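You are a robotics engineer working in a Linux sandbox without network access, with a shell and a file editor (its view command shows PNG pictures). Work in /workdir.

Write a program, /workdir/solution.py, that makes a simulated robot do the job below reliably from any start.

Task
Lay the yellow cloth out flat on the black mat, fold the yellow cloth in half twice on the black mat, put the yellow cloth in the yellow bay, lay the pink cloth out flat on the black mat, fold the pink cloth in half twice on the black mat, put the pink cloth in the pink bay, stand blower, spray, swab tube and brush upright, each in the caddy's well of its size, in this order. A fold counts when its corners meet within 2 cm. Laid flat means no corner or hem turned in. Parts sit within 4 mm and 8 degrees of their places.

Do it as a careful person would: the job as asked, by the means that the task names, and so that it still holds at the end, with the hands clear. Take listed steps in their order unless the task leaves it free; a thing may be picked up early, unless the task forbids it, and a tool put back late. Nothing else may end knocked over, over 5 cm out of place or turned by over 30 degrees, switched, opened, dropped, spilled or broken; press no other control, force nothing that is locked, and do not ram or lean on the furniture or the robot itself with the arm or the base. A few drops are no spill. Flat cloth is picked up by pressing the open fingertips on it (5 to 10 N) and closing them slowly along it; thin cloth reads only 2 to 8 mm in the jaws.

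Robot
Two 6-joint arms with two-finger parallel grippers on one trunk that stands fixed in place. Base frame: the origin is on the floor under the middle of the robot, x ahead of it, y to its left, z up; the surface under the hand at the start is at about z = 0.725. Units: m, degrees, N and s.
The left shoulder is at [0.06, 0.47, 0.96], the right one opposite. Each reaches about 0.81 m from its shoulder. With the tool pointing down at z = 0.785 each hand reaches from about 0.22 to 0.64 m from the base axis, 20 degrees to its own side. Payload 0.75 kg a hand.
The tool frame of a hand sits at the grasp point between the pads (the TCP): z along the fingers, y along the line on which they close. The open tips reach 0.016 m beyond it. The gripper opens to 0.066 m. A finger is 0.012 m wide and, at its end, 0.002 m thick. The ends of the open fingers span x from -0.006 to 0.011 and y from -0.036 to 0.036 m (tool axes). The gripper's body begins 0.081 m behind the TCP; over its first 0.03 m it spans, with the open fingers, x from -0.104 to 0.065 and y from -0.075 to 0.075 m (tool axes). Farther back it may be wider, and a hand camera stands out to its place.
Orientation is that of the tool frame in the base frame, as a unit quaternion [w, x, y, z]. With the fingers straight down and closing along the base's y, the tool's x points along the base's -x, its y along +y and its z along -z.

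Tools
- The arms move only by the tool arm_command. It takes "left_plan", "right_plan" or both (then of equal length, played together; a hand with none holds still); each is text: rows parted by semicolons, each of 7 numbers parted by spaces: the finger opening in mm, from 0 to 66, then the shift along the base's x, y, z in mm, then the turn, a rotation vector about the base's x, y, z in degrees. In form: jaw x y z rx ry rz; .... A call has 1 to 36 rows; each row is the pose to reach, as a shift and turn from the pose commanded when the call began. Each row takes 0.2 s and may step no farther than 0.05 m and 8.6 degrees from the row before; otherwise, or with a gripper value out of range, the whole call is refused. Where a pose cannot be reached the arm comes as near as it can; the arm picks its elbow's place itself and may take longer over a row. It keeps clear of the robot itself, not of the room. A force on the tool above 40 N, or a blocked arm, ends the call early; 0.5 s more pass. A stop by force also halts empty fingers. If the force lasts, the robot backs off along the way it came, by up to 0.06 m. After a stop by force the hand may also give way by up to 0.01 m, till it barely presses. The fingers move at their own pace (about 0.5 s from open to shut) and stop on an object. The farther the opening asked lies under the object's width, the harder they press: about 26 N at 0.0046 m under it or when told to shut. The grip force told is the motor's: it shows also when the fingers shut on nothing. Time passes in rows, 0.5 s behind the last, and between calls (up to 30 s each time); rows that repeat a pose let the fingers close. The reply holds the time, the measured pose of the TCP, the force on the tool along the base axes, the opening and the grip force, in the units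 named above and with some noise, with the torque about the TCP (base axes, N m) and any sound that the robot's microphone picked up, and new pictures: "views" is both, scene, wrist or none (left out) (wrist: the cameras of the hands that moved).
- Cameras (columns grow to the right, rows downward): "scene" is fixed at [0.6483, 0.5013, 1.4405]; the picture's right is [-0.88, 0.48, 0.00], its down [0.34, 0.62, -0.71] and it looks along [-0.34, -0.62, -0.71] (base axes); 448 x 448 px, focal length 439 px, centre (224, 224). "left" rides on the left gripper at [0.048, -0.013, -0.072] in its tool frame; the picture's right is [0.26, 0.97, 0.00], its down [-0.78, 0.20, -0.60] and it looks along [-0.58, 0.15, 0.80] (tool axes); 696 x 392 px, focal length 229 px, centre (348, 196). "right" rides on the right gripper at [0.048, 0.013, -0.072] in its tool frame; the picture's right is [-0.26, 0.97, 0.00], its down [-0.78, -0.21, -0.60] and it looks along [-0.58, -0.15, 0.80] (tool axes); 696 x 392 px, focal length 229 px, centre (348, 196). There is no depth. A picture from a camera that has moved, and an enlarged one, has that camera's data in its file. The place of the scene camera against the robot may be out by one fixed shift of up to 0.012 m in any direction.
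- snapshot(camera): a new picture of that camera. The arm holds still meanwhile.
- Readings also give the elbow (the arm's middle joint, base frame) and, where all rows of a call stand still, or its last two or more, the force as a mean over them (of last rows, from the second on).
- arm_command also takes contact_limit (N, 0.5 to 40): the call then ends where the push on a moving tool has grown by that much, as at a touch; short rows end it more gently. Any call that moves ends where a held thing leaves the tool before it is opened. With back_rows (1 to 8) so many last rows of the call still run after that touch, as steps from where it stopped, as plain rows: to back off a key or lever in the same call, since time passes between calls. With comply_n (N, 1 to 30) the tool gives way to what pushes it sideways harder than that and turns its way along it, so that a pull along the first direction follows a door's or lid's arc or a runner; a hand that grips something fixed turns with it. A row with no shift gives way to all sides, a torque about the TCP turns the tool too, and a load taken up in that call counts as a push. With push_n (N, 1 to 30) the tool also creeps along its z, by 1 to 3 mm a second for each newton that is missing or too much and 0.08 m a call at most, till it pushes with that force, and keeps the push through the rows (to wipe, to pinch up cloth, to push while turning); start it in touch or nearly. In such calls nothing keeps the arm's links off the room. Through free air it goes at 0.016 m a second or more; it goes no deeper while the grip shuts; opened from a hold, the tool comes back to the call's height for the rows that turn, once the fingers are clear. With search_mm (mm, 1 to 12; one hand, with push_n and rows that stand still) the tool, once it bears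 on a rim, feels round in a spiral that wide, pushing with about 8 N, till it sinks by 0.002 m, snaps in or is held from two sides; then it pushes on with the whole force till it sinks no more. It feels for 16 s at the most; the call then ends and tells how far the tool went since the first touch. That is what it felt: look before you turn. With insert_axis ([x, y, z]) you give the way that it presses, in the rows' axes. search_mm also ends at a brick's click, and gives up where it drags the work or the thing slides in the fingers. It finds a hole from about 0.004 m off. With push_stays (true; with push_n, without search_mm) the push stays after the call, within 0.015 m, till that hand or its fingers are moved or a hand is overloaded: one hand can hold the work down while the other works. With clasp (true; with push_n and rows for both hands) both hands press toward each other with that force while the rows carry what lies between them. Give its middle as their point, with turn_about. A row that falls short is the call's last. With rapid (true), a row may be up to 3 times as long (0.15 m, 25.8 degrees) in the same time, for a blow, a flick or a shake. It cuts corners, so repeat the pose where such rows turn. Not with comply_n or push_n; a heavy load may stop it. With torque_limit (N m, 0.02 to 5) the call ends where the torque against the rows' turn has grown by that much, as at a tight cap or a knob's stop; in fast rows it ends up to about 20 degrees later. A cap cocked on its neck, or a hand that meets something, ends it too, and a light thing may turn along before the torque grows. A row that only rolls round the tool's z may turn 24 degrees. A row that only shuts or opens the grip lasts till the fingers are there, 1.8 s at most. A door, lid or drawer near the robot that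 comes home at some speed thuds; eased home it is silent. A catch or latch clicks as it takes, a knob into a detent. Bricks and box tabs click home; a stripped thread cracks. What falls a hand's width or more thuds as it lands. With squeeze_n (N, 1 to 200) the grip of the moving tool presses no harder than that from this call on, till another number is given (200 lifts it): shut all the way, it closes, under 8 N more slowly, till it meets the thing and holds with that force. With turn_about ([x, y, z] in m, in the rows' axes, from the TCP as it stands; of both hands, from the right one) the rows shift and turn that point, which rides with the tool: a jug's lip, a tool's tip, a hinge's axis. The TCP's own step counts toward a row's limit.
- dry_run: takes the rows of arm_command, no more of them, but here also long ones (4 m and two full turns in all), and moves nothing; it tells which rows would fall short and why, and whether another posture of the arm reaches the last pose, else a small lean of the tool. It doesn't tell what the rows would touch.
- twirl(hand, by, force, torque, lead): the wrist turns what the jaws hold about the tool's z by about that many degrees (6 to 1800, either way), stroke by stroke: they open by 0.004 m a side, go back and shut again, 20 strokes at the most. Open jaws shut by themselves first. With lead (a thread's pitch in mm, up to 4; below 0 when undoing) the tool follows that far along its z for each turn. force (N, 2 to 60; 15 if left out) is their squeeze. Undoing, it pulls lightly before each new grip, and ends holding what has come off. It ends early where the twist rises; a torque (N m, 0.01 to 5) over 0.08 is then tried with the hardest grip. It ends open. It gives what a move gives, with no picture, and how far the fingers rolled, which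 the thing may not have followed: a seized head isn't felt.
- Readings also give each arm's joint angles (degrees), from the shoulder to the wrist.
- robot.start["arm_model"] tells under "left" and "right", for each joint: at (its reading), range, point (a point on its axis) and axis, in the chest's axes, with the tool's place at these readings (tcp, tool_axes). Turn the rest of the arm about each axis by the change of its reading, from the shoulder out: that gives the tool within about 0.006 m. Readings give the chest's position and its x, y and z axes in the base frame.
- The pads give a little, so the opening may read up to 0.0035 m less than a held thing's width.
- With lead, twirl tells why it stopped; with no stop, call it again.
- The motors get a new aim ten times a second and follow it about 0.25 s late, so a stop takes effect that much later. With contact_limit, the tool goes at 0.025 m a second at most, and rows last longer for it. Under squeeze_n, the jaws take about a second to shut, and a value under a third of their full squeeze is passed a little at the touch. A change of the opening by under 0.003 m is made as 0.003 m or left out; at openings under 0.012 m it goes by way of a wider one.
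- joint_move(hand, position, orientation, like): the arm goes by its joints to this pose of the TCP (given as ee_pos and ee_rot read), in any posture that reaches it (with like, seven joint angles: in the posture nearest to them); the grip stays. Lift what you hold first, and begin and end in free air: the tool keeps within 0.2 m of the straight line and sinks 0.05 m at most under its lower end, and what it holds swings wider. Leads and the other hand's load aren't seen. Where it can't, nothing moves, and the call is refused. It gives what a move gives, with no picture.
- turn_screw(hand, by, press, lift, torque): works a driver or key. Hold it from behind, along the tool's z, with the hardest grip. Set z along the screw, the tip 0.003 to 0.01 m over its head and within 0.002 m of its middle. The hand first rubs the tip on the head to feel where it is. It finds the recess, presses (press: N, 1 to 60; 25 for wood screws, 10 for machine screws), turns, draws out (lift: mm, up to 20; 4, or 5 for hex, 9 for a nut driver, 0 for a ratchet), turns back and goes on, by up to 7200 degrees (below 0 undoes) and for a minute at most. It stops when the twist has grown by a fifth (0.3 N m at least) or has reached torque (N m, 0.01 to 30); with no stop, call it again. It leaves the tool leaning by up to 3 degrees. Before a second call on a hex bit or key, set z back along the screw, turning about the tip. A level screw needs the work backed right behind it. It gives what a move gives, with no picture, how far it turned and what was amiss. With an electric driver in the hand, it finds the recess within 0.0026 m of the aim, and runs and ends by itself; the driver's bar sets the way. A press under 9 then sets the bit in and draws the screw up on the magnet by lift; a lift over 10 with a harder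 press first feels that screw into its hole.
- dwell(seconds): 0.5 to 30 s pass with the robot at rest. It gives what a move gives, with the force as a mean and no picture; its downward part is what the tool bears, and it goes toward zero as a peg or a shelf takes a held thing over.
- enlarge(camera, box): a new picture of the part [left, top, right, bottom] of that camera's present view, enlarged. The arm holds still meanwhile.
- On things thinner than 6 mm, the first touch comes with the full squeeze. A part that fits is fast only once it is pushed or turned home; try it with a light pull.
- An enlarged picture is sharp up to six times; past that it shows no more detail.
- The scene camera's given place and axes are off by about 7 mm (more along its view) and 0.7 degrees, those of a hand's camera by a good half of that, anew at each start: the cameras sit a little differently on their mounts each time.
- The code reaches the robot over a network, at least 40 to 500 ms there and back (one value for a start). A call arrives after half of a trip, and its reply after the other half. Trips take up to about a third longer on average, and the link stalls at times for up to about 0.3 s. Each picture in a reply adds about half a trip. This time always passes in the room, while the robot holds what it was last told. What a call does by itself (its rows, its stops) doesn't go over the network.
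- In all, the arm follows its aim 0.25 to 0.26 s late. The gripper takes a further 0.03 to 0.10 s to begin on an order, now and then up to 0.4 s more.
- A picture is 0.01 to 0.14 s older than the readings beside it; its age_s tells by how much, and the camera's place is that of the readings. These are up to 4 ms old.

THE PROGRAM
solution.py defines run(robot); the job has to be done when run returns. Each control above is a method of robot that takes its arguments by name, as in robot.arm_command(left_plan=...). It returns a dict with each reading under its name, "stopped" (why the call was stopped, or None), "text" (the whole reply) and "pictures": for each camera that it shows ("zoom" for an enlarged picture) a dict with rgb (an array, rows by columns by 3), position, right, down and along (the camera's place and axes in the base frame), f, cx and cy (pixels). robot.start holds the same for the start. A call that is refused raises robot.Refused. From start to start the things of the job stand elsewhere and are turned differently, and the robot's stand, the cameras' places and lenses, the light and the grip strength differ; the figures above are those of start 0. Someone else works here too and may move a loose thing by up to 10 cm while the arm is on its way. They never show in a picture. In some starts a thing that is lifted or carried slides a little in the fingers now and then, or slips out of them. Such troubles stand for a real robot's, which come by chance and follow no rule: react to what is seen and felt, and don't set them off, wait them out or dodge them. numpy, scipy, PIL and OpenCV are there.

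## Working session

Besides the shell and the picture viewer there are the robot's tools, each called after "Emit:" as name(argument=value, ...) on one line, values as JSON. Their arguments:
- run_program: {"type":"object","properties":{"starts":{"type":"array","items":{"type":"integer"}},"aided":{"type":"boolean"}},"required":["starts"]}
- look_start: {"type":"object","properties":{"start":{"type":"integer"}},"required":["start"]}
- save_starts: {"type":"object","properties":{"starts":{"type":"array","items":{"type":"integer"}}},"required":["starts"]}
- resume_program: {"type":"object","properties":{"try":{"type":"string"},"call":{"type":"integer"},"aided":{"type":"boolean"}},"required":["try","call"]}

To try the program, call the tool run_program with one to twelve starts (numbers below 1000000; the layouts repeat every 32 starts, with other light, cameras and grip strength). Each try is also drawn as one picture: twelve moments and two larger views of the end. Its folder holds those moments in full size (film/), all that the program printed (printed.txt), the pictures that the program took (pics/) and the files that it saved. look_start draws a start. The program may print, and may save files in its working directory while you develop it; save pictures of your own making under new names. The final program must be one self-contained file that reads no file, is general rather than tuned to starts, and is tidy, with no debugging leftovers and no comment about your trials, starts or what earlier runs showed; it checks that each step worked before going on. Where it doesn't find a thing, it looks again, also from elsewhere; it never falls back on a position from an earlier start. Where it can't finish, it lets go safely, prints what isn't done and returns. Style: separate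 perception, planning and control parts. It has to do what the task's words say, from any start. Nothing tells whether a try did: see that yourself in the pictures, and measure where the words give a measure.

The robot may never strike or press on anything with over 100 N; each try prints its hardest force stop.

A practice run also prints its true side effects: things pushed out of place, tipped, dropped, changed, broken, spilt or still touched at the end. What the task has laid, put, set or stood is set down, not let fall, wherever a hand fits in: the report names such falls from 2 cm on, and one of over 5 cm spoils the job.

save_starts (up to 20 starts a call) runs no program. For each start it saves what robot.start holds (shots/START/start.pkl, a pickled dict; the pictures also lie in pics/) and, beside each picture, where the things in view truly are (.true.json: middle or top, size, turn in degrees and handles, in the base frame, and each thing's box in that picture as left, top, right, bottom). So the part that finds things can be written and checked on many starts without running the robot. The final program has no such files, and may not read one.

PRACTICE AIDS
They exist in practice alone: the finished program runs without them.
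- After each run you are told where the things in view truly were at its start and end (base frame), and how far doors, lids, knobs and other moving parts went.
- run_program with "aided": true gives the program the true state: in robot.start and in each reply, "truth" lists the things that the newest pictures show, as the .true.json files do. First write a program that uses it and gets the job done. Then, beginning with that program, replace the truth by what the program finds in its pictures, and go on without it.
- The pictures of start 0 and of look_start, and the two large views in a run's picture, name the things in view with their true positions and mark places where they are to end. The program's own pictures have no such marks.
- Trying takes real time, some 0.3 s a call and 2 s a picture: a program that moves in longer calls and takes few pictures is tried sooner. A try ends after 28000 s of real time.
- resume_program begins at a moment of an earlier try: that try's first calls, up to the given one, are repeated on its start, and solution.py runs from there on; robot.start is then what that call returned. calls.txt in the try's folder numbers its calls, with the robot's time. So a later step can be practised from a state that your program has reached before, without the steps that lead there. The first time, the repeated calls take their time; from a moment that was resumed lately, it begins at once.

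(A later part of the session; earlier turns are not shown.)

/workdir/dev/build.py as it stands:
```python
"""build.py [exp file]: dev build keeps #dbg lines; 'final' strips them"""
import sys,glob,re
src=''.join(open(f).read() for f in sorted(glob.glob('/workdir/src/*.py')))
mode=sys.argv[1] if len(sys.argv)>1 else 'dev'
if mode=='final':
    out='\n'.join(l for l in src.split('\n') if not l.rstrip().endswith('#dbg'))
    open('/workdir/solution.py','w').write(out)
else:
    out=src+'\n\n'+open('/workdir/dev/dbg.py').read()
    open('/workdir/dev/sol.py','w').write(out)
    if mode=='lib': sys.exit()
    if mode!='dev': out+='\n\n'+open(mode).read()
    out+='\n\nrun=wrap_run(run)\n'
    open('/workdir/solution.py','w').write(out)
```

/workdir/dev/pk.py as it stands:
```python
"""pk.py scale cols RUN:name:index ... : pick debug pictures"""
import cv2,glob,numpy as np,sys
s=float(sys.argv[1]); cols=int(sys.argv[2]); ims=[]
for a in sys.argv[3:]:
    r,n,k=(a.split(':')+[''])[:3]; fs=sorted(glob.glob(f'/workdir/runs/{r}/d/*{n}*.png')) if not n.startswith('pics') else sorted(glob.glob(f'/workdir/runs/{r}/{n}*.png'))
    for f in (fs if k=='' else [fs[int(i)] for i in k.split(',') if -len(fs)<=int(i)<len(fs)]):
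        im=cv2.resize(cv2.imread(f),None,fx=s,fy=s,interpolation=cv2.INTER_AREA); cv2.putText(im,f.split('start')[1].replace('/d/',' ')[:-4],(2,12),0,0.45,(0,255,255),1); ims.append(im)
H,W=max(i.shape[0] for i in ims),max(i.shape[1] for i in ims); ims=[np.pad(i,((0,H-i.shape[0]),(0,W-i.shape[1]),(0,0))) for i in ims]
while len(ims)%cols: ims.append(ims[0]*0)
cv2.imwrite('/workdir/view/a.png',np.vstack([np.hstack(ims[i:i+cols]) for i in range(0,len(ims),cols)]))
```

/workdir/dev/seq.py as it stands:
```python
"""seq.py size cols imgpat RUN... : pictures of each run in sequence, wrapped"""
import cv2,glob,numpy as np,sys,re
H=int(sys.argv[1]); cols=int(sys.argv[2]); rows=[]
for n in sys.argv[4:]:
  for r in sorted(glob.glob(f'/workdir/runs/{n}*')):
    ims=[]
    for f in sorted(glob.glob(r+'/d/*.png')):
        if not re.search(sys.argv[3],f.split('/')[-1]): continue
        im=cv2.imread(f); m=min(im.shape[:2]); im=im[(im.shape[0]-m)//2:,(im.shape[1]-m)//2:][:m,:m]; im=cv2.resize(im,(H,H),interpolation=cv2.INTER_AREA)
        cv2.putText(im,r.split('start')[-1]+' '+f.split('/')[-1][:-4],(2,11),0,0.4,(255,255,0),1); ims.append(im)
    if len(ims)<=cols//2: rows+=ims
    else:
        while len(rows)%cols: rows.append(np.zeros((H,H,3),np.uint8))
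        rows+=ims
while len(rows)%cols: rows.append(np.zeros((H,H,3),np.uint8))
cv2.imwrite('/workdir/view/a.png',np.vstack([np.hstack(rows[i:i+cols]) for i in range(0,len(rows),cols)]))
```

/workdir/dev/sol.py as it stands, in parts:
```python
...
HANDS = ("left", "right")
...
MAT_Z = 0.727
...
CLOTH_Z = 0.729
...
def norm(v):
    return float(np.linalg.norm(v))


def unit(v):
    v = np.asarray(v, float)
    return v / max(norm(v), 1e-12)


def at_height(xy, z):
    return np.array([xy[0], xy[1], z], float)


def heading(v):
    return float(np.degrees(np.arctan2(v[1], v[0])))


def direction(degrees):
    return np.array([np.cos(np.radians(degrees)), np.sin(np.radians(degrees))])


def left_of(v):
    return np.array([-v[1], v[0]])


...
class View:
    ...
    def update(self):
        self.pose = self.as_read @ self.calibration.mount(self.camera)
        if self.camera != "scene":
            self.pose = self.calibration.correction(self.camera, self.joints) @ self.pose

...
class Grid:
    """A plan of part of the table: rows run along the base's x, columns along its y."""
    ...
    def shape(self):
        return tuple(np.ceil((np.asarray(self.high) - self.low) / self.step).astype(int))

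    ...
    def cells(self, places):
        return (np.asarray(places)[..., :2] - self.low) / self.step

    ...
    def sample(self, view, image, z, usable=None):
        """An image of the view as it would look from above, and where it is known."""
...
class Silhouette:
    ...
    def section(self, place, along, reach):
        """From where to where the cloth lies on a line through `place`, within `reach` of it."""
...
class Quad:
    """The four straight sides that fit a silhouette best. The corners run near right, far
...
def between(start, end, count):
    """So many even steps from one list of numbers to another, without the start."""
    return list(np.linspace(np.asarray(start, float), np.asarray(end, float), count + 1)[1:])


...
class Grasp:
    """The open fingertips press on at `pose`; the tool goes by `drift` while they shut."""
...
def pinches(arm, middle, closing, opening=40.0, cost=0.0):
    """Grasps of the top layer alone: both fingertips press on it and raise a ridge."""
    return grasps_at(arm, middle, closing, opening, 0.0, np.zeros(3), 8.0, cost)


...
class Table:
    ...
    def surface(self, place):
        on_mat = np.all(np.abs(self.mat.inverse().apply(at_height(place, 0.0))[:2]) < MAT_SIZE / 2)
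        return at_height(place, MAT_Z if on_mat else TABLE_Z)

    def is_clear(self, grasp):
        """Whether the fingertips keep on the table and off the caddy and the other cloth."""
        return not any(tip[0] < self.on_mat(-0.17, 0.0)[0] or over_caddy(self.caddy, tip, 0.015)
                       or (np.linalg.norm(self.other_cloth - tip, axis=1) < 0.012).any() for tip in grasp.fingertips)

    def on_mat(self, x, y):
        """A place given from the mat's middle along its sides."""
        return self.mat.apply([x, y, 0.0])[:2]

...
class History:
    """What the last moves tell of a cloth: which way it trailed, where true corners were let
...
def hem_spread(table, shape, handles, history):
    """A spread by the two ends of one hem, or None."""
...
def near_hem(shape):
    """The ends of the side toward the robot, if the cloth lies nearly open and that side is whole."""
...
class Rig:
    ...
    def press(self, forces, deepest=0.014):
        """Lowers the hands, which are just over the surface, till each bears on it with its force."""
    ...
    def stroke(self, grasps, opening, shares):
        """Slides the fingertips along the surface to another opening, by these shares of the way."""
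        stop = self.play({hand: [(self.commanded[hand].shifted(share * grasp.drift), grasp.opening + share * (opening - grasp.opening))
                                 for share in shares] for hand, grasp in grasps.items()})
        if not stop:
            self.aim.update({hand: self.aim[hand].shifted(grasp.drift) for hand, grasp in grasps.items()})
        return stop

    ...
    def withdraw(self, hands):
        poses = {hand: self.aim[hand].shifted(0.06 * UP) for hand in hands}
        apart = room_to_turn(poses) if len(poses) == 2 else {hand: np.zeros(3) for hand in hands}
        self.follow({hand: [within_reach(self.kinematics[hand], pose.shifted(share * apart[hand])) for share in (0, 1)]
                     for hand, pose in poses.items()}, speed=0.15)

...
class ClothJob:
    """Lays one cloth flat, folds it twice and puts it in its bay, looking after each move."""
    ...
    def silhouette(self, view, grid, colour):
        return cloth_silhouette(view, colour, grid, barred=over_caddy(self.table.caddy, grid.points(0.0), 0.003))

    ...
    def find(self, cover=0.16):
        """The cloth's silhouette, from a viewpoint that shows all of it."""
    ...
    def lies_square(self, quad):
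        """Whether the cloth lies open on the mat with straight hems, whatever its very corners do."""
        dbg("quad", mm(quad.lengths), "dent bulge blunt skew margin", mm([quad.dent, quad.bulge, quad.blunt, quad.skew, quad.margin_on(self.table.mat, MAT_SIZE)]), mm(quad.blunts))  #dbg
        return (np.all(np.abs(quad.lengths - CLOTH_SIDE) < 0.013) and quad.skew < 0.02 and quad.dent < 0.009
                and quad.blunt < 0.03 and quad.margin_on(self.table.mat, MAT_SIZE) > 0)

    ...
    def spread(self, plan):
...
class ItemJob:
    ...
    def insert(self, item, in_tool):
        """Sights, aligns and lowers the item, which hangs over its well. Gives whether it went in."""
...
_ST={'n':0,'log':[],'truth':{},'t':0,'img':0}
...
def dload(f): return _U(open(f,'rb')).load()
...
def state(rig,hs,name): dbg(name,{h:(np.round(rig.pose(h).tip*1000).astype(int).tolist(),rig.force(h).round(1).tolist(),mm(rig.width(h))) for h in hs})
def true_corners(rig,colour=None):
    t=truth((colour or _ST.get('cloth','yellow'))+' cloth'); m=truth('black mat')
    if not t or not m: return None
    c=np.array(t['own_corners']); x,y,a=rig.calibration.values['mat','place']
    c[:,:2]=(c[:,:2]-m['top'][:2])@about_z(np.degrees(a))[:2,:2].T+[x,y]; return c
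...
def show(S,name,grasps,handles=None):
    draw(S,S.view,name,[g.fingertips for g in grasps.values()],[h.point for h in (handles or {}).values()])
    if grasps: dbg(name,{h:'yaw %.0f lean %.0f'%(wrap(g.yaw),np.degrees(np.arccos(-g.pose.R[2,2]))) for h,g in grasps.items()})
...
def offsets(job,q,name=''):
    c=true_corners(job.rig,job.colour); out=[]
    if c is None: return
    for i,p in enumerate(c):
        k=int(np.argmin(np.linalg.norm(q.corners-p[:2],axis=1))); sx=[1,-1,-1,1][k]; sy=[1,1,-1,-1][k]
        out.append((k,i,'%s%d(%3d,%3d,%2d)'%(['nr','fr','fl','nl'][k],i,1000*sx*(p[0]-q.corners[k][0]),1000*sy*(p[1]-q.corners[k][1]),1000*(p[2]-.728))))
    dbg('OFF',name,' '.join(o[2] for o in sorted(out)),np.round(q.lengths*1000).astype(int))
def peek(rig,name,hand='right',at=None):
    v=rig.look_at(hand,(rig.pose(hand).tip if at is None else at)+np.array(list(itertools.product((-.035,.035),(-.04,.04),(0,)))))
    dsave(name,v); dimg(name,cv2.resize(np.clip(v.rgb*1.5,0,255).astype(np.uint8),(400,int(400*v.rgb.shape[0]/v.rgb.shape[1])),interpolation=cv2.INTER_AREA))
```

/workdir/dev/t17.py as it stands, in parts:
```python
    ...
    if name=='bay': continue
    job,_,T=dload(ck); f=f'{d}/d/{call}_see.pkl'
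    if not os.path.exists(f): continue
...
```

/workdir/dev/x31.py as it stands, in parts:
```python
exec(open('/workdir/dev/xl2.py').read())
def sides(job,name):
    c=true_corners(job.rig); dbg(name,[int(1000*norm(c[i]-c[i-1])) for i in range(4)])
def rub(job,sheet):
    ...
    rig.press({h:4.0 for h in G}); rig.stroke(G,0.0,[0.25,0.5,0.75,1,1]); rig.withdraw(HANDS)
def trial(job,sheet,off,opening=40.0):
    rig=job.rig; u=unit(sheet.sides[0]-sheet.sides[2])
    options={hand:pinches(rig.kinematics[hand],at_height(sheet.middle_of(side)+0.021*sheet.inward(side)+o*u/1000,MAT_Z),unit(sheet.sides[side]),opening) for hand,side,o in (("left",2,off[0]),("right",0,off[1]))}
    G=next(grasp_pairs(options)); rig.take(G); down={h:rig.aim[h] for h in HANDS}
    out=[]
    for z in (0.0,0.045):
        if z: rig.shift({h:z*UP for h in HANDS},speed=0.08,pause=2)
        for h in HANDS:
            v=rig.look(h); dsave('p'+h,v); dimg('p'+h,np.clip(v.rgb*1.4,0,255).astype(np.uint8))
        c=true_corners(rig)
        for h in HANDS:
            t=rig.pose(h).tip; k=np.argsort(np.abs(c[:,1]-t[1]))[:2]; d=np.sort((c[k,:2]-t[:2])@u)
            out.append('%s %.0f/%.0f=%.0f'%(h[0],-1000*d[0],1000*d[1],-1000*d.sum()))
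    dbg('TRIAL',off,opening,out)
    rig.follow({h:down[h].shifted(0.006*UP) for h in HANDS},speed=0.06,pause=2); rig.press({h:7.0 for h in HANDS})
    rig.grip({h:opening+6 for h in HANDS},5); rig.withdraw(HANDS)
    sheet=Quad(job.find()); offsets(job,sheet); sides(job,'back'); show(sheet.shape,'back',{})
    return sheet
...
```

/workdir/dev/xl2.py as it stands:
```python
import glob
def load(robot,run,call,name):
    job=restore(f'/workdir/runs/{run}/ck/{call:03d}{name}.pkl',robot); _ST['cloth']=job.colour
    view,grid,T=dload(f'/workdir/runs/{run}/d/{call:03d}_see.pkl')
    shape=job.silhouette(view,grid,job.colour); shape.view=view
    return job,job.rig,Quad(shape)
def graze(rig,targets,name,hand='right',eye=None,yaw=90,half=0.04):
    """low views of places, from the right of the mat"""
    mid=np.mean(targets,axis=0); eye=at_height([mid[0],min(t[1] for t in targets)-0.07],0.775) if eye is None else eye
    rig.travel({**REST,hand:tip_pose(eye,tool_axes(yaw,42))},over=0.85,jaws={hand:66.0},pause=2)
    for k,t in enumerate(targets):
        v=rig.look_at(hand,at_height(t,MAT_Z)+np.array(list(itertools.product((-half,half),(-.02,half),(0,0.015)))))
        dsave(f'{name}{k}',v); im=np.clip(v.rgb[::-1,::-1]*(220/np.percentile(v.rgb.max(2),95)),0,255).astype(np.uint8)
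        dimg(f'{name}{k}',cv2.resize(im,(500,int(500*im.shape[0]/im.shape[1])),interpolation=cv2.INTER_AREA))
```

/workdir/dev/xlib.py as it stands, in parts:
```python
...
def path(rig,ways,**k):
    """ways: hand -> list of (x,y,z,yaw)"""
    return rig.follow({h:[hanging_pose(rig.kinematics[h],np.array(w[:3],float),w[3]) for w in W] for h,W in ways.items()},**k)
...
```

Emit:
resume_program(try="057_start403", call=155, aided=true)

```text
start 403: the program ran to its end; ended at 324 s after 35 calls; force stops 0; side effects: none; picture: runs/062_start403/film.png
truly, at the start (base frame, m): yellow cloth middle [0.483, 0.14, 0.74], its own corners [[0.381, 0.099, 0.726], [0.451, 0.147, 0.726], [0.557, 0.076, 0.727], [0.478, 0.23, 0.727]], 29% lying open; black mat top [0.45, -0.1, 0.727], turned -90.0 degrees; yellow bay top [0.396, -0.37, 0.729], turned -90.0 degrees; pink cloth middle [0.42, 0.263, 0.741], its own corners [[0.429, 0.337, 0.726], [0.504, 0.282, 0.726], [0.403, 0.32, 0.729], [0.329, 0.294, 0.726]], 27% lying open; pink bay top [0.564, -0.37, 0.729], turned -90.0 degrees; air blower middle [0.517, -0.611, 0.777], turned -146.0 degrees; screen spray middle [0.415, -0.595, 0.777], turned 68.0 degrees; swab tube middle [0.66, -0.566, 0.764], turned -39.0 degrees; dusting brush middle [0.524, -0.548, 0.769], turned -63.0 degrees; cleaning caddy middle [0.48, -0.396, 0.739], turned -90.0 degrees
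truly, at the end (base frame, m): yellow cloth middle [0.397, -0.104, 0.73], its own corners [[0.443, -0.237, 0.729], [0.458, 0.016, 0.732], [0.454, 0.033, 0.729], [0.465, -0.224, 0.739]], 52% lying open; black mat top [0.45, -0.1, 0.727], turned -90.0 degrees; yellow bay top [0.396, -0.37, 0.729], turned -90.0 degrees; pink cloth middle [0.42, 0.263, 0.741], its own corners [[0.429, 0.337, 0.726], [0.504, 0.282, 0.726], [0.403, 0.32, 0.729], [0.329, 0.294, 0.726]], 27% lying open; pink bay top [0.564, -0.37, 0.729], turned -90.0 degrees; air blower middle [0.517, -0.611, 0.777], turned -146.0 degrees; screen spray middle [0.415, -0.595, 0.777], turned 68.0 degrees; swab tube middle [0.66, -0.566, 0.764], turned -39.0 degrees; dusting brush middle [0.524, -0.548, 0.769], turned -63.0 degrees; cooling fan middle [0.562, 0.539, 0.763], turned -90.0 degrees; array chassis middle [0.515, 0.75, 0.799], turned -90.0 degrees
```

Emit:
resume_program(try="057_start403", call=155, aided=true)

```text
start 403: the program ran to its end; ended at 324 s after 35 calls; force stops 0; side effects: none; picture: runs/063_start403/film.png
truly, at the start (base frame, m): yellow cloth middle [0.483, 0.14, 0.74], its own corners [[0.381, 0.099, 0.726], [0.451, 0.147, 0.726], [0.557, 0.076, 0.727], [0.478, 0.23, 0.727]], 29% lying open; black mat top [0.45, -0.1, 0.727], turned -90.0 degrees; yellow bay top [0.396, -0.37, 0.729], turned -90.0 degrees; pink cloth middle [0.42, 0.263, 0.741], its own corners [[0.429, 0.337, 0.726], [0.504, 0.282, 0.726], [0.403, 0.32, 0.729], [0.329, 0.294, 0.726]], 27% lying open; pink bay top [0.564, -0.37, 0.729], turned -90.0 degrees; air blower middle [0.517, -0.611, 0.777], turned -146.0 degrees; screen spray middle [0.415, -0.595, 0.777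], turned 68.0 degrees; swab tube middle [0.66, -0.566, 0.764], turned -39.0 degrees; dusting brush middle [0.524, -0.548, 0.769], turned -63.0 degrees; cleaning caddy middle [0.48, -0.396, 0.739], turned -90.0 degrees
truly, at the end (base frame, m): yellow cloth middle [0.395, -0.106, 0.731], its own corners [[0.469, -0.22, 0.728], [0.437, 0.033, 0.732], [0.466, 0.012, 0.729], [0.435, -0.244, 0.73]], 52% lying open; black mat top [0.45, -0.1, 0.727], turned -90.0 degrees; yellow bay top [0.396, -0.37, 0.729], turned -90.0 degrees; pink cloth middle [0.42, 0.263, 0.741], its own corners [[0.429, 0.337, 0.726], [0.504, 0.282, 0.726], [0.403, 0.32, 0.729], [0.329, 0.294, 0.726]], 27% lying open; pink bay top [0.564, -0.37, 0.729], turned -90.0 degrees; air blower middle [0.517, -0.611, 0.777], turned -146.0 degrees; screen spray middle [0.415, -0.595, 0.777], turned 68.0 degrees; swab tube middle [0.66, -0.566, 0.764], turned -39.0 degrees; dusting brush middle [0.524, -0.548, 0.769], turned -63.0 degrees; cooling fan middle [0.562, 0.539, 0.763], turned -90.0 degrees; array chassis middle [0.515, 0.75, 0.799], turned -90.0 degrees
```

```bash
cd /workdir && grep -hE "TRIAL|OFF|Error|line|STOP|PAIRS|closing" runs/06[123]*/dbg.txt | cut -c1-220; python3 dev/pk.py 0.6 3 06[123]_start403:pleft 06[123]_start403:pright 06[123]_start403:strip
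```

```text
[179 308s] closing error {'left': ([2.2, -5.2, 1.4], [0.0, 0.0, 0.0]), 'right': ([1.7, 0.6, 1.8], [0.0, 0.0, 0.0])}
[189 321s] TRIAL (5, -5) 40.0 ['l 127/103', 'r 115/115', 'l 128/102', 'r 117/117', 'l 101/127', 'r 106/113']
[191 324s] PAIRS [[10, 10, 2], [-27, 8, 5]]
[191 324s] OFF  fr0(  3, 13,14) fr3( 14,  3,12) fl1( 27,  0, 5) fl2(  0,  8, 0) [131 267 133 255]
[178 307s] closing error {'left': ([3.1, -6.6, 0.9], [0.0, 0.0, 0.0]), 'right': ([0.9, -0.3, 3.9], [0.0, 0.0, 0.0])}
[188 320s] TRIAL (-5, 5) 40.0 ['l 115/116', 'r 125/103', 'l 118/115', 'r 105/127', 'l 116/116', 'r 103/122']
[190 323s] PAIRS [[4, -17, 3], [22, 13, 10]]
[190 323s] OFF  fr0( 28,  1, 1) fr3(  6, 14,11) fl1(  0, 17, 4) fl2(  4,  0, 1) [135 272 128 257]
[178 308s] closing error {'left': ([0.9, -5.7, 1.1], [0.0, 0.0, 0.0]), 'right': ([1.4, 1.7, 1.9], [0.0, 0.0, 0.0])}
[188 320s] TRIAL (9, -9) 40.0 ['l 127/103', 'r 105/125', 'l 128/103', 'r 104/130', 'l 101/126', 'r 99/129']
[190 323s] PAIRS [[-29, 21, 3], [-34, -24, 2]]
[190 323s] OFF  fr0(  1, 28, 0) fr3( 35,  5, 2) fl1( 23,  0, 4) fl2( -5, 20, 1) [141 282 128 253]
```

View /workdir/view/a.png

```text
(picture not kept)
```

```bash
cd /workdir && cat > dev/t23.py <<'E'
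"""close-ups of flat sheets' corners whose true corner lies far inside"""
import sys,glob; sys.path.insert(0,'/workdir/dev')
from sol import *; from sol import _ST
ims=[]; lim=float(os.environ.get('LIM',10))
for r in sys.argv[1:]:
 for ck in sorted(glob.glob('/workdir/runs/'+r+'*/ck/*flat.pkl')):
    d=ck.split('/ck/')[0]; call=ck.split('/')[-1][:3]; job,_,T=dload(ck)
    v,g,T=dload(f'{d}/d/{call}_see.pkl'); q=Quad(job.silhouette(v,g,job.colour)); _ST['truth'].update(T); c=true_corners(job.rig,job.colour)
    for p in c:
        k=int(np.argmin(np.linalg.norm(q.corners-p[:2],axis=1)))
        if 1000*norm(q.corners[k]-p[:2])<lim: continue
        m=q.corners[k]+0.025*unit(q.centre-q.corners[k]); G=Grid(m-0.036,m+0.036,0.0003); im=G.sample(v,v.rgb,CLOTH_Z)[0][:238,:238]
        im=np.clip(im*(215/np.percentile(im.max(2),90)),0,255).astype(np.uint8)
        cv2.circle(im,tuple(map(int,G.cells(p)[::-1])),3,(0,255,0),1); cv2.circle(im,tuple(map(int,G.cells(q.corners[k])[::-1])),2,(255,0,0),1)
        cv2.putText(im,'%s %s %s z%d'%(d.split('/')[-1].replace('start',''),call,['nr','fr','fl','nl'][k],1000*p[2]-727),(2,12),0,0.42,(0,255,255),1); ims.append(im)
print(len(ims))
while len(ims)%6: ims.append(ims[0]*0)
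cv2.imwrite('/workdir/view/a.png',np.vstack([np.hstack(ims[i:i+6]) for i in range(0,len(ims),6)])[...,::-1])
E
python3 dev/t23.py 050 057
```

```text
18
```

View /workdir/view/a.png

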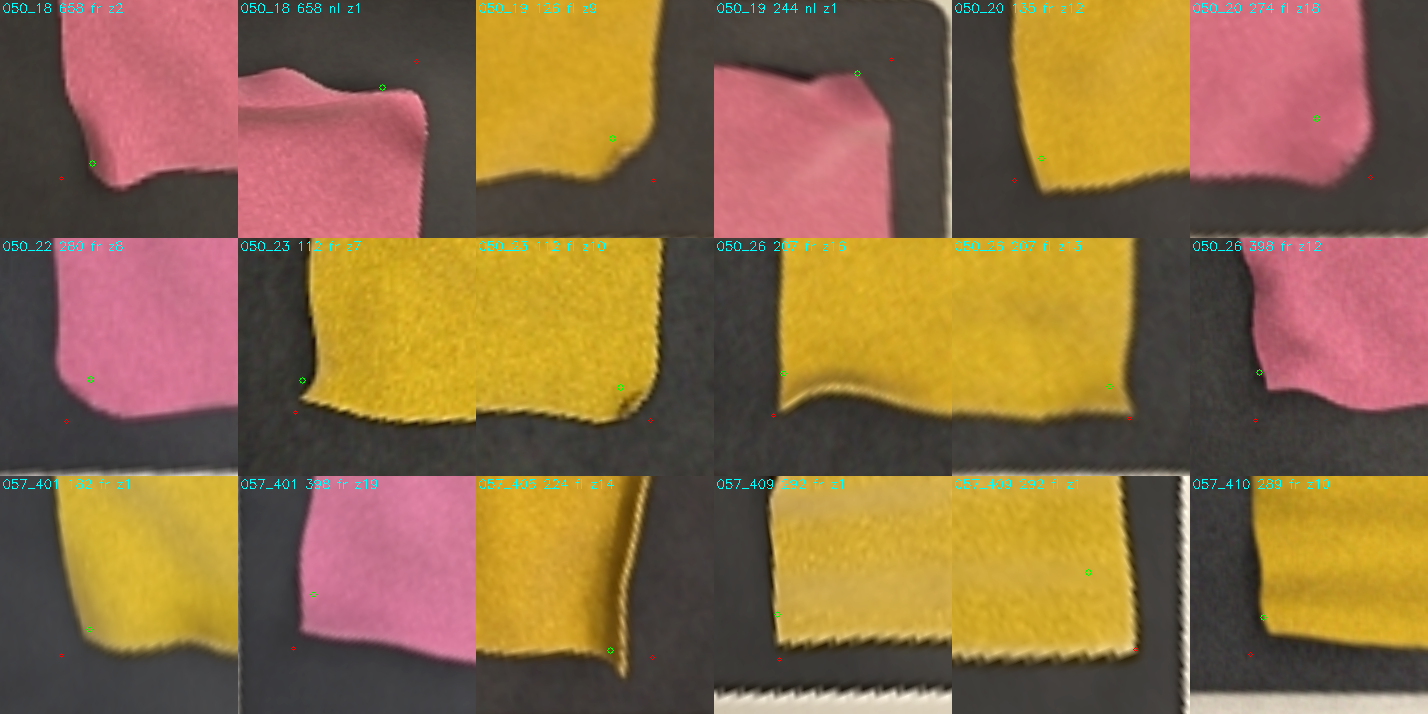

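```bash
cd /workdir && python3 dev/seq.py 190 8 'spread|drag|smooth' 057_start400; grep -E "quad|MISSED|taut neat|SET DOWN" runs/057_start400/dbg.txt | sed -e 's/dent bulge blunt skew margin//' -e "s/{'left': (\[[^]]*\], \[[^]]*\],//" -e "s/'right': (\[[^]]*\], \[[^]]*\],//" | cut -c1-110 | awk 'NR>8' | head -60
```

```text
[125 246s] quad [258.5, 188.5, 238.6, 186.8]  [5.7, 3.6, 11.8, 10.8, -56.0] [11.8, 4.0, 1.7, 3.0]
[137 267s] taut neat False  2.6),  4.6)}
[143 280s] quad [226.9, 183.9, 213.4, 251.6]  [8.9, 9.6, 26.5, 46.6, -44.7] [26.5, 3.4, 11.8, 6.1]
[154 301s] taut neat True  2.6),  2.0)}
[161 317s] quad [250.6, 256.5, 225.7, 256.9]  [7.1, 3.2, 21.3, 2.0, 19.0] [21.3, 7.2, 4.9, 4.1]
[173 338s] taut neat True  2.3),  2.9)}
[182 358s] quad [248.1, 256.7, 213.9, 257.1]  [6.6, 10.9, 23.9, 10.0, 14.4] [23.9, 7.5, 4.6, 5.3]
[196 383s] taut neat False  0.0),  1.7)}
[204 398s] quad [145.4, 185.1, 297.6, 130.2]  [23.8, 12.4, 32.1, 103.8, -32.7] [32.1, 15.4, 14.3, 19.7]
[222 428s] taut neat False  3.5),  1.7)}
[230 443s] quad [202.3, 316.1, 167.1, 110.4]  [40.8, 25.6, 49.0, 56.5, -122.7] [8.7, 0.4, 7.7, 49.0]
[245 480s] taut neat False  3.2),  2.0)}
[251 493s] quad [222.4, 234.9, 170.4, 239.7]  [4.7, 11.3, 20.5, 9.4, -49.8] [5.3, 1.7, 0.1, 20.5]
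[269 525s] quad [105.4, 290.9, 89.6, 255.2]  [46.4, 19.8, 53.8, 8.4, -23.0] [53.8, 12.7, 24.5, 2.3]
[284 550s] taut neat False  2.6),  2.3)}
[292 566s] quad [229.9, 272.4, 117.7, 243.1]  [3.7, 16.1, 9.2, 56.1, -110.5] [9.2, 5.3, 0.3, 7.0]
[306 596s] taut neat False  2.3),  2.0)}
[312 608s] quad [217.0, 239.4, 180.4, 238.9]  [8.0, 10.8, 24.8, 0.2, -72.3] [9.9, 2.8, 2.2, 24.8]
[326 633s] taut neat True  1.7),  2.0)}
[333 649s] quad [256.4, 253.3, 252.6, 255.1]  [9.4, 4.0, 11.2, 7.8, 22.1] [3.5, 4.6, 5.3, 11.2]
[349 676s] taut neat True  2.6),  1.7)}
[358 695s] quad [257.1, 253.9, 251.6, 255.7]  [12.0, 4.7, 18.4, 5.6, 5.4] [6.2, 8.5, 2.0, 18.4]
[374 722s] taut neat True  2.0),  1.4)}
[383 742s] quad [257.1, 253.2, 249.3, 255.7]  [9.6, 4.4, 17.3, 7.1, 8.1] [6.9, 7.8, 3.0, 17.3]
[396 766s] taut neat True  8.4),  1.4)}
[405 786s] quad [257.9, 254.0, 253.9, 255.7]  [11.6, 6.6, 20.6, 2.5, 6.7] [5.8, 8.2, 2.3, 20.6]
[419 810s] taut neat True  2.3),  1.4)}
[428 830s] quad [259.5, 252.9, 247.1, 257.3]  [10.9, 3.7, 20.1, 7.1, 2.3] [5.5, 8.5, 4.0, 20.1]
[439 850s] taut neat True  2.3),  1.7)}
[448 871s] quad [258.2, 251.6, 251.9, 258.1]  [13.2, 4.1, 22.9, 4.0, -1.4] [5.3, 7.8, 4.7, 22.9]
[459 892s] taut neat True  2.3),  1.7)}
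[468 912s] quad [258.3, 251.5, 250.5, 259.4]  [12.4, 3.9, 22.2, 5.0, 1.7] [3.8, 8.1, 3.6, 22.2]
[482 937s] taut neat True  2.3),  1.7)}
[491 956s] quad [257.8, 250.8, 249.0, 257.7]  [12.1, 4.1, 22.3, 7.7, -9.0] [2.3, 7.5, 4.2, 22.3]
[505 981s] taut neat True  2.3),  1.7)}
[514 1001s] quad [257.5, 250.3, 249.7, 257.4]  [12.2, 3.8, 21.5, 9.0, -3.7] [2.3, 7.7, 4.6, 21.5]
[525 1022s] taut neat True  2.3),  1.7)}
[534 1041s] quad [261.0, 253.4, 251.8, 258.7]  [13.9, 7.8, 23.5, 11.0, 1.8] [4.1, 4.5, 4.3, 23.5]
[547 1064s] taut neat False  3.2),  2.6)}
[553 1076s] quad [256.0, 243.9, 244.9, 256.0]  [14.2, 4.1, 25.5, 1.1, -57.8] [5.1, 7.7, 1.1, 25.5]
[566 1099s] taut neat False  2.3),  2.3)}
[572 1114s] quad [222.7, 260.7, 176.6, 243.3]  [7.3, 3.9, 17.1, 25.0, -89.1] [5.5, 10.8, 1.0, 17.1]
[588 1144s] quad [161.0, 245.9, 147.1, 215.9]  [33.1, 2.6, 34.6, 95.0, -6.0] [17.6, 15.0, 34.6, 25.5]
[603 1169s] taut neat False  3.8),  1.7)}
[611 1186s] quad [170.7, 277.2, 139.4, 226.9]  [53.3, 13.1, 66.7, 43.2, -105.3] [66.7, 12.2, 3.6, 45.6]
[624 1209s] taut neat False  1.7),  3.5)}
[630 1222s] quad [189.1, 241.1, 241.2, 250.5]  [9.7, 9.6, 15.8, 26.2, -67.9] [15.8, 2.5, 14.0, 8.6]
[642 1243s] taut neat True  2.3),  2.0)}
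[649 1259s] quad [248.9, 255.3, 255.3, 251.8]  [11.1, 2.3, 21.5, 7.3, 8.6] [10.7, 2.5, 21.5, 1.3]
[665 1286s] taut neat True  1.7),  2.6)}
```

View /workdir/view/a.png

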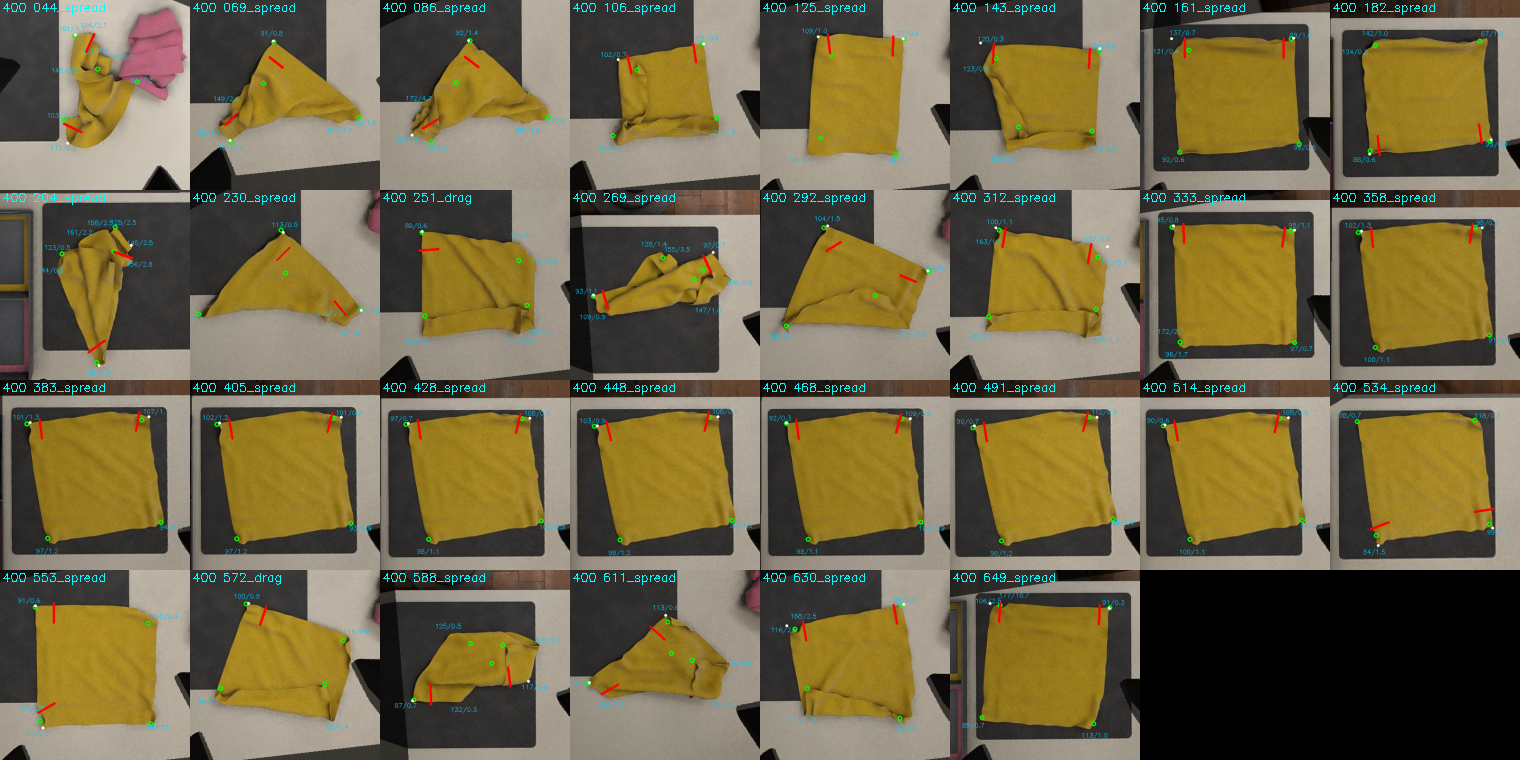

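```bash
cd /workdir && cat > dev/x33.py <<'E'
exec(open('/workdir/dev/xl2.py').read())
exec(open('/workdir/dev/x31.py').read().split('def trial')[0])
def hem_grasps(table, hand, shape, handle, hem):
    inward = left_of(hem) * np.sign(left_of(hem) @ handle.inward)
    inside = handle.point + 0.021 * hem + 0.02 * inward
    first, _ = shape.section(inside, inward, 0.04)
    return [g for g in pinches(table.arms[hand], table.surface(inside + (first+0.026) * inward), inward,36.0) if table.is_clear(g)]
def mat_lay(table, length):
    bearing, out = heading(table.mat.R[:, 1]), np.clip(0.43 - table.mat.p[0], 0.0, 0.01)
    ways = [[*table.on_mat(x + out, 0.008 + 0.04 * x), MAT_Z + z, bearing, length, roll]
            for x, z, roll in ((0.18, 0.297, 0), (0.165, 0.249, 0), (0.115, 0.223, 0), (-0.085, 0.03, 10),(-0.097, 0.006, 0))]
    return [np.array(way) for way in ways[:-2]] + between(*ways[-3:-1], 6)+[np.array(ways[-1])]
def sweep_off(self,span,now):
    rig=self.rig; peek(rig,'laid')
    rig.press({h:6.0 for h in HANDS}); state(rig,HANDS,'pressed'); peek(rig,'pressed')
    onward=at_height(left_of(direction(now[3])),0)
    rig.stroke({h:Grasp(rig.aim[h],0,0.0,0.028*onward,6,0) for h in HANDS},46.0,[*np.linspace(0.125,1,8),1]); state(rig,HANDS,'opened'); peek(rig,'opened')
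    rig.withdraw(HANDS)
ClothJob.sweep_off=sweep_off
def run(robot):
    job,rig,sheet=load(robot,'057_start403',155,'flat')
    rub(job,sheet); sheet=Quad(job.find())
    for k in range(3):
        plan=hem_spread(job.table,sheet.shape,near_hem(sheet.shape)[0],History()); job.spread(plan)
        sheet=Quad(job.find()); offsets(job,sheet); sides(job,'after'); job.lies_square(sheet); show(sheet.shape,'after',{})
        graze(rig,[sheet.corners[0]+[0.02,0]],'n')
E
python3 dev/build.py dev/x33.py
```

```text
(no output)
```

Emit:
resume_program(try="057_start403", call=155, aided=true)

```text
start 403: the program ran to its end; ended at 433 s after 87 calls; force stops 0; side effects: none; picture: runs/064_start403/film.png
truly, at the start (base frame, m): yellow cloth middle [0.483, 0.14, 0.74], its own corners [[0.381, 0.099, 0.726], [0.451, 0.147, 0.726], [0.557, 0.076, 0.727], [0.478, 0.23, 0.727]], 29% lying open; black mat top [0.45, -0.1, 0.727], turned -90.0 degrees; yellow bay top [0.396, -0.37, 0.729], turned -90.0 degrees; pink cloth middle [0.42, 0.263, 0.741], its own corners [[0.429, 0.337, 0.726], [0.504, 0.282, 0.726], [0.403, 0.32, 0.729], [0.329, 0.294, 0.726]], 27% lying open; pink bay top [0.564, -0.37, 0.729], turned -90.0 degrees; air blower middle [0.517, -0.611, 0.777], turned -146.0 degrees; screen spray middle [0.415, -0.595, 0.777], turned 68.0 degrees; swab tube middle [0.66, -0.566, 0.764], turned -39.0 degrees; dusting brush middle [0.524, -0.548, 0.769], turned -63.0 degrees; cleaning caddy middle [0.48, -0.396, 0.739], turned -90.0 degrees
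truly, at the end (base frame, m): yellow cloth middle [0.562, -0.02, 0.731], its own corners [[0.488, -0.173, 0.73], [0.425, 0.069, 0.727], [0.612, 0.135, 0.727], [0.569, -0.106, 0.735]], 73% lying open; black mat top [0.45, -0.1, 0.727], turned -90.0 degrees; yellow bay top [0.396, -0.37, 0.729], turned -90.0 degrees; pink cloth middle [0.42, 0.263, 0.741], its own corners [[0.429, 0.337, 0.726], [0.504, 0.282, 0.726], [0.403, 0.32, 0.729], [0.329, 0.294, 0.726]], 27% lying open; pink bay top [0.564, -0.37, 0.729], turned -90.0 degrees; screen spray middle [0.415, -0.595, 0.777], turned 68.0 degrees; swab tube middle [0.66, -0.566, 0.764], turned -39.0 degrees; dusting brush middle [0.524, -0.548, 0.769], turned -63.0 degrees; cleaning caddy middle [0.48, -0.396, 0.739], turned -90.0 degrees; array drive middle [0.365, 0.473, 0.783], turned -90.0 degrees; array drive middle [0.365, 0.501, 0.783], turned -90.0 degrees; array drive middle [0.365, 0.529, 0.783], turned -90.0 degrees; array drive middle [0.365, 0.557, 0.783], turned -90.0 degrees; drive rack middle [0.365, 0.515, 0.74], turned -90.0 degrees; memory module middle [0.484, 0.459, 0.748], turned -90.0 degrees; memory module middle [0.484, 0.541, 0.748], turned -90.0 degrees
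```

```bash
cd /workdir && grep -hE "OFF|Error|line|STOP|after|opened|taut n|MISS" runs/064*/dbg.txt | cut -c1-200; python3 dev/pk.py 0.75 5 064_start403:
```

```text
[180 312s] taut neat True {'left': ([359, 112, 1028], [-2.0, -2.4, -2.4], 2.6), 'right': ([357, -112, 1025], [-2.1, 1.4, -1.8], 2.6)}
[189 326s] opened {'left': ([338, 15, 728], [3.7, -2.1, 4.9], 45.5), 'right': ([329, -202, 729], [3.6, 0.9, 3.4], 46.2)}
[193 332s] OFF  nr3( -3, 16, 0) fr0(  4,  2, 0) fl1(  3, -1, 2) nl2(  6,  0, 0) [229 255 265 262]
[193 332s] after [228, 253, 254, 244]
[207 361s] taut neat True {'left': ([358, 113, 1029], [-2.4, -1.5, -1.7], 2.6), 'right': ([359, -115, 1025], [-1.1, 0.5, -0.5], 2.6)}
[216 376s] opened {'left': ([339, 15, 728], [4.4, -3.2, 6.1], 44.9), 'right': ([329, -205, 731], [2.5, 0.2, 2.9], 46.2)}
[220 382s] OFF  nr3( 33, 13, 0) fr0(  3,  3, 1) fl1(  4, -2, 2) nl2( -7,  2, 0) [202 257 248 263]
[220 382s] after [167, 255, 250, 252]
[234 416s] taut neat False {'left': ([354, 121, 1030], [2.6, -11.5, 0.8], 2.6), 'right': ([354, -121, 1025], [2.2, 10.9, 1.2], 2.6)}
[240 429s] OFF  nr0(  0,  2, 2) fr3( 68, 33, 7) fl2( 25, -8,-1) nl1(  2, -4,-1) [155 266 225 249]
[240 429s] after [105, 250, 198, 244]
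```

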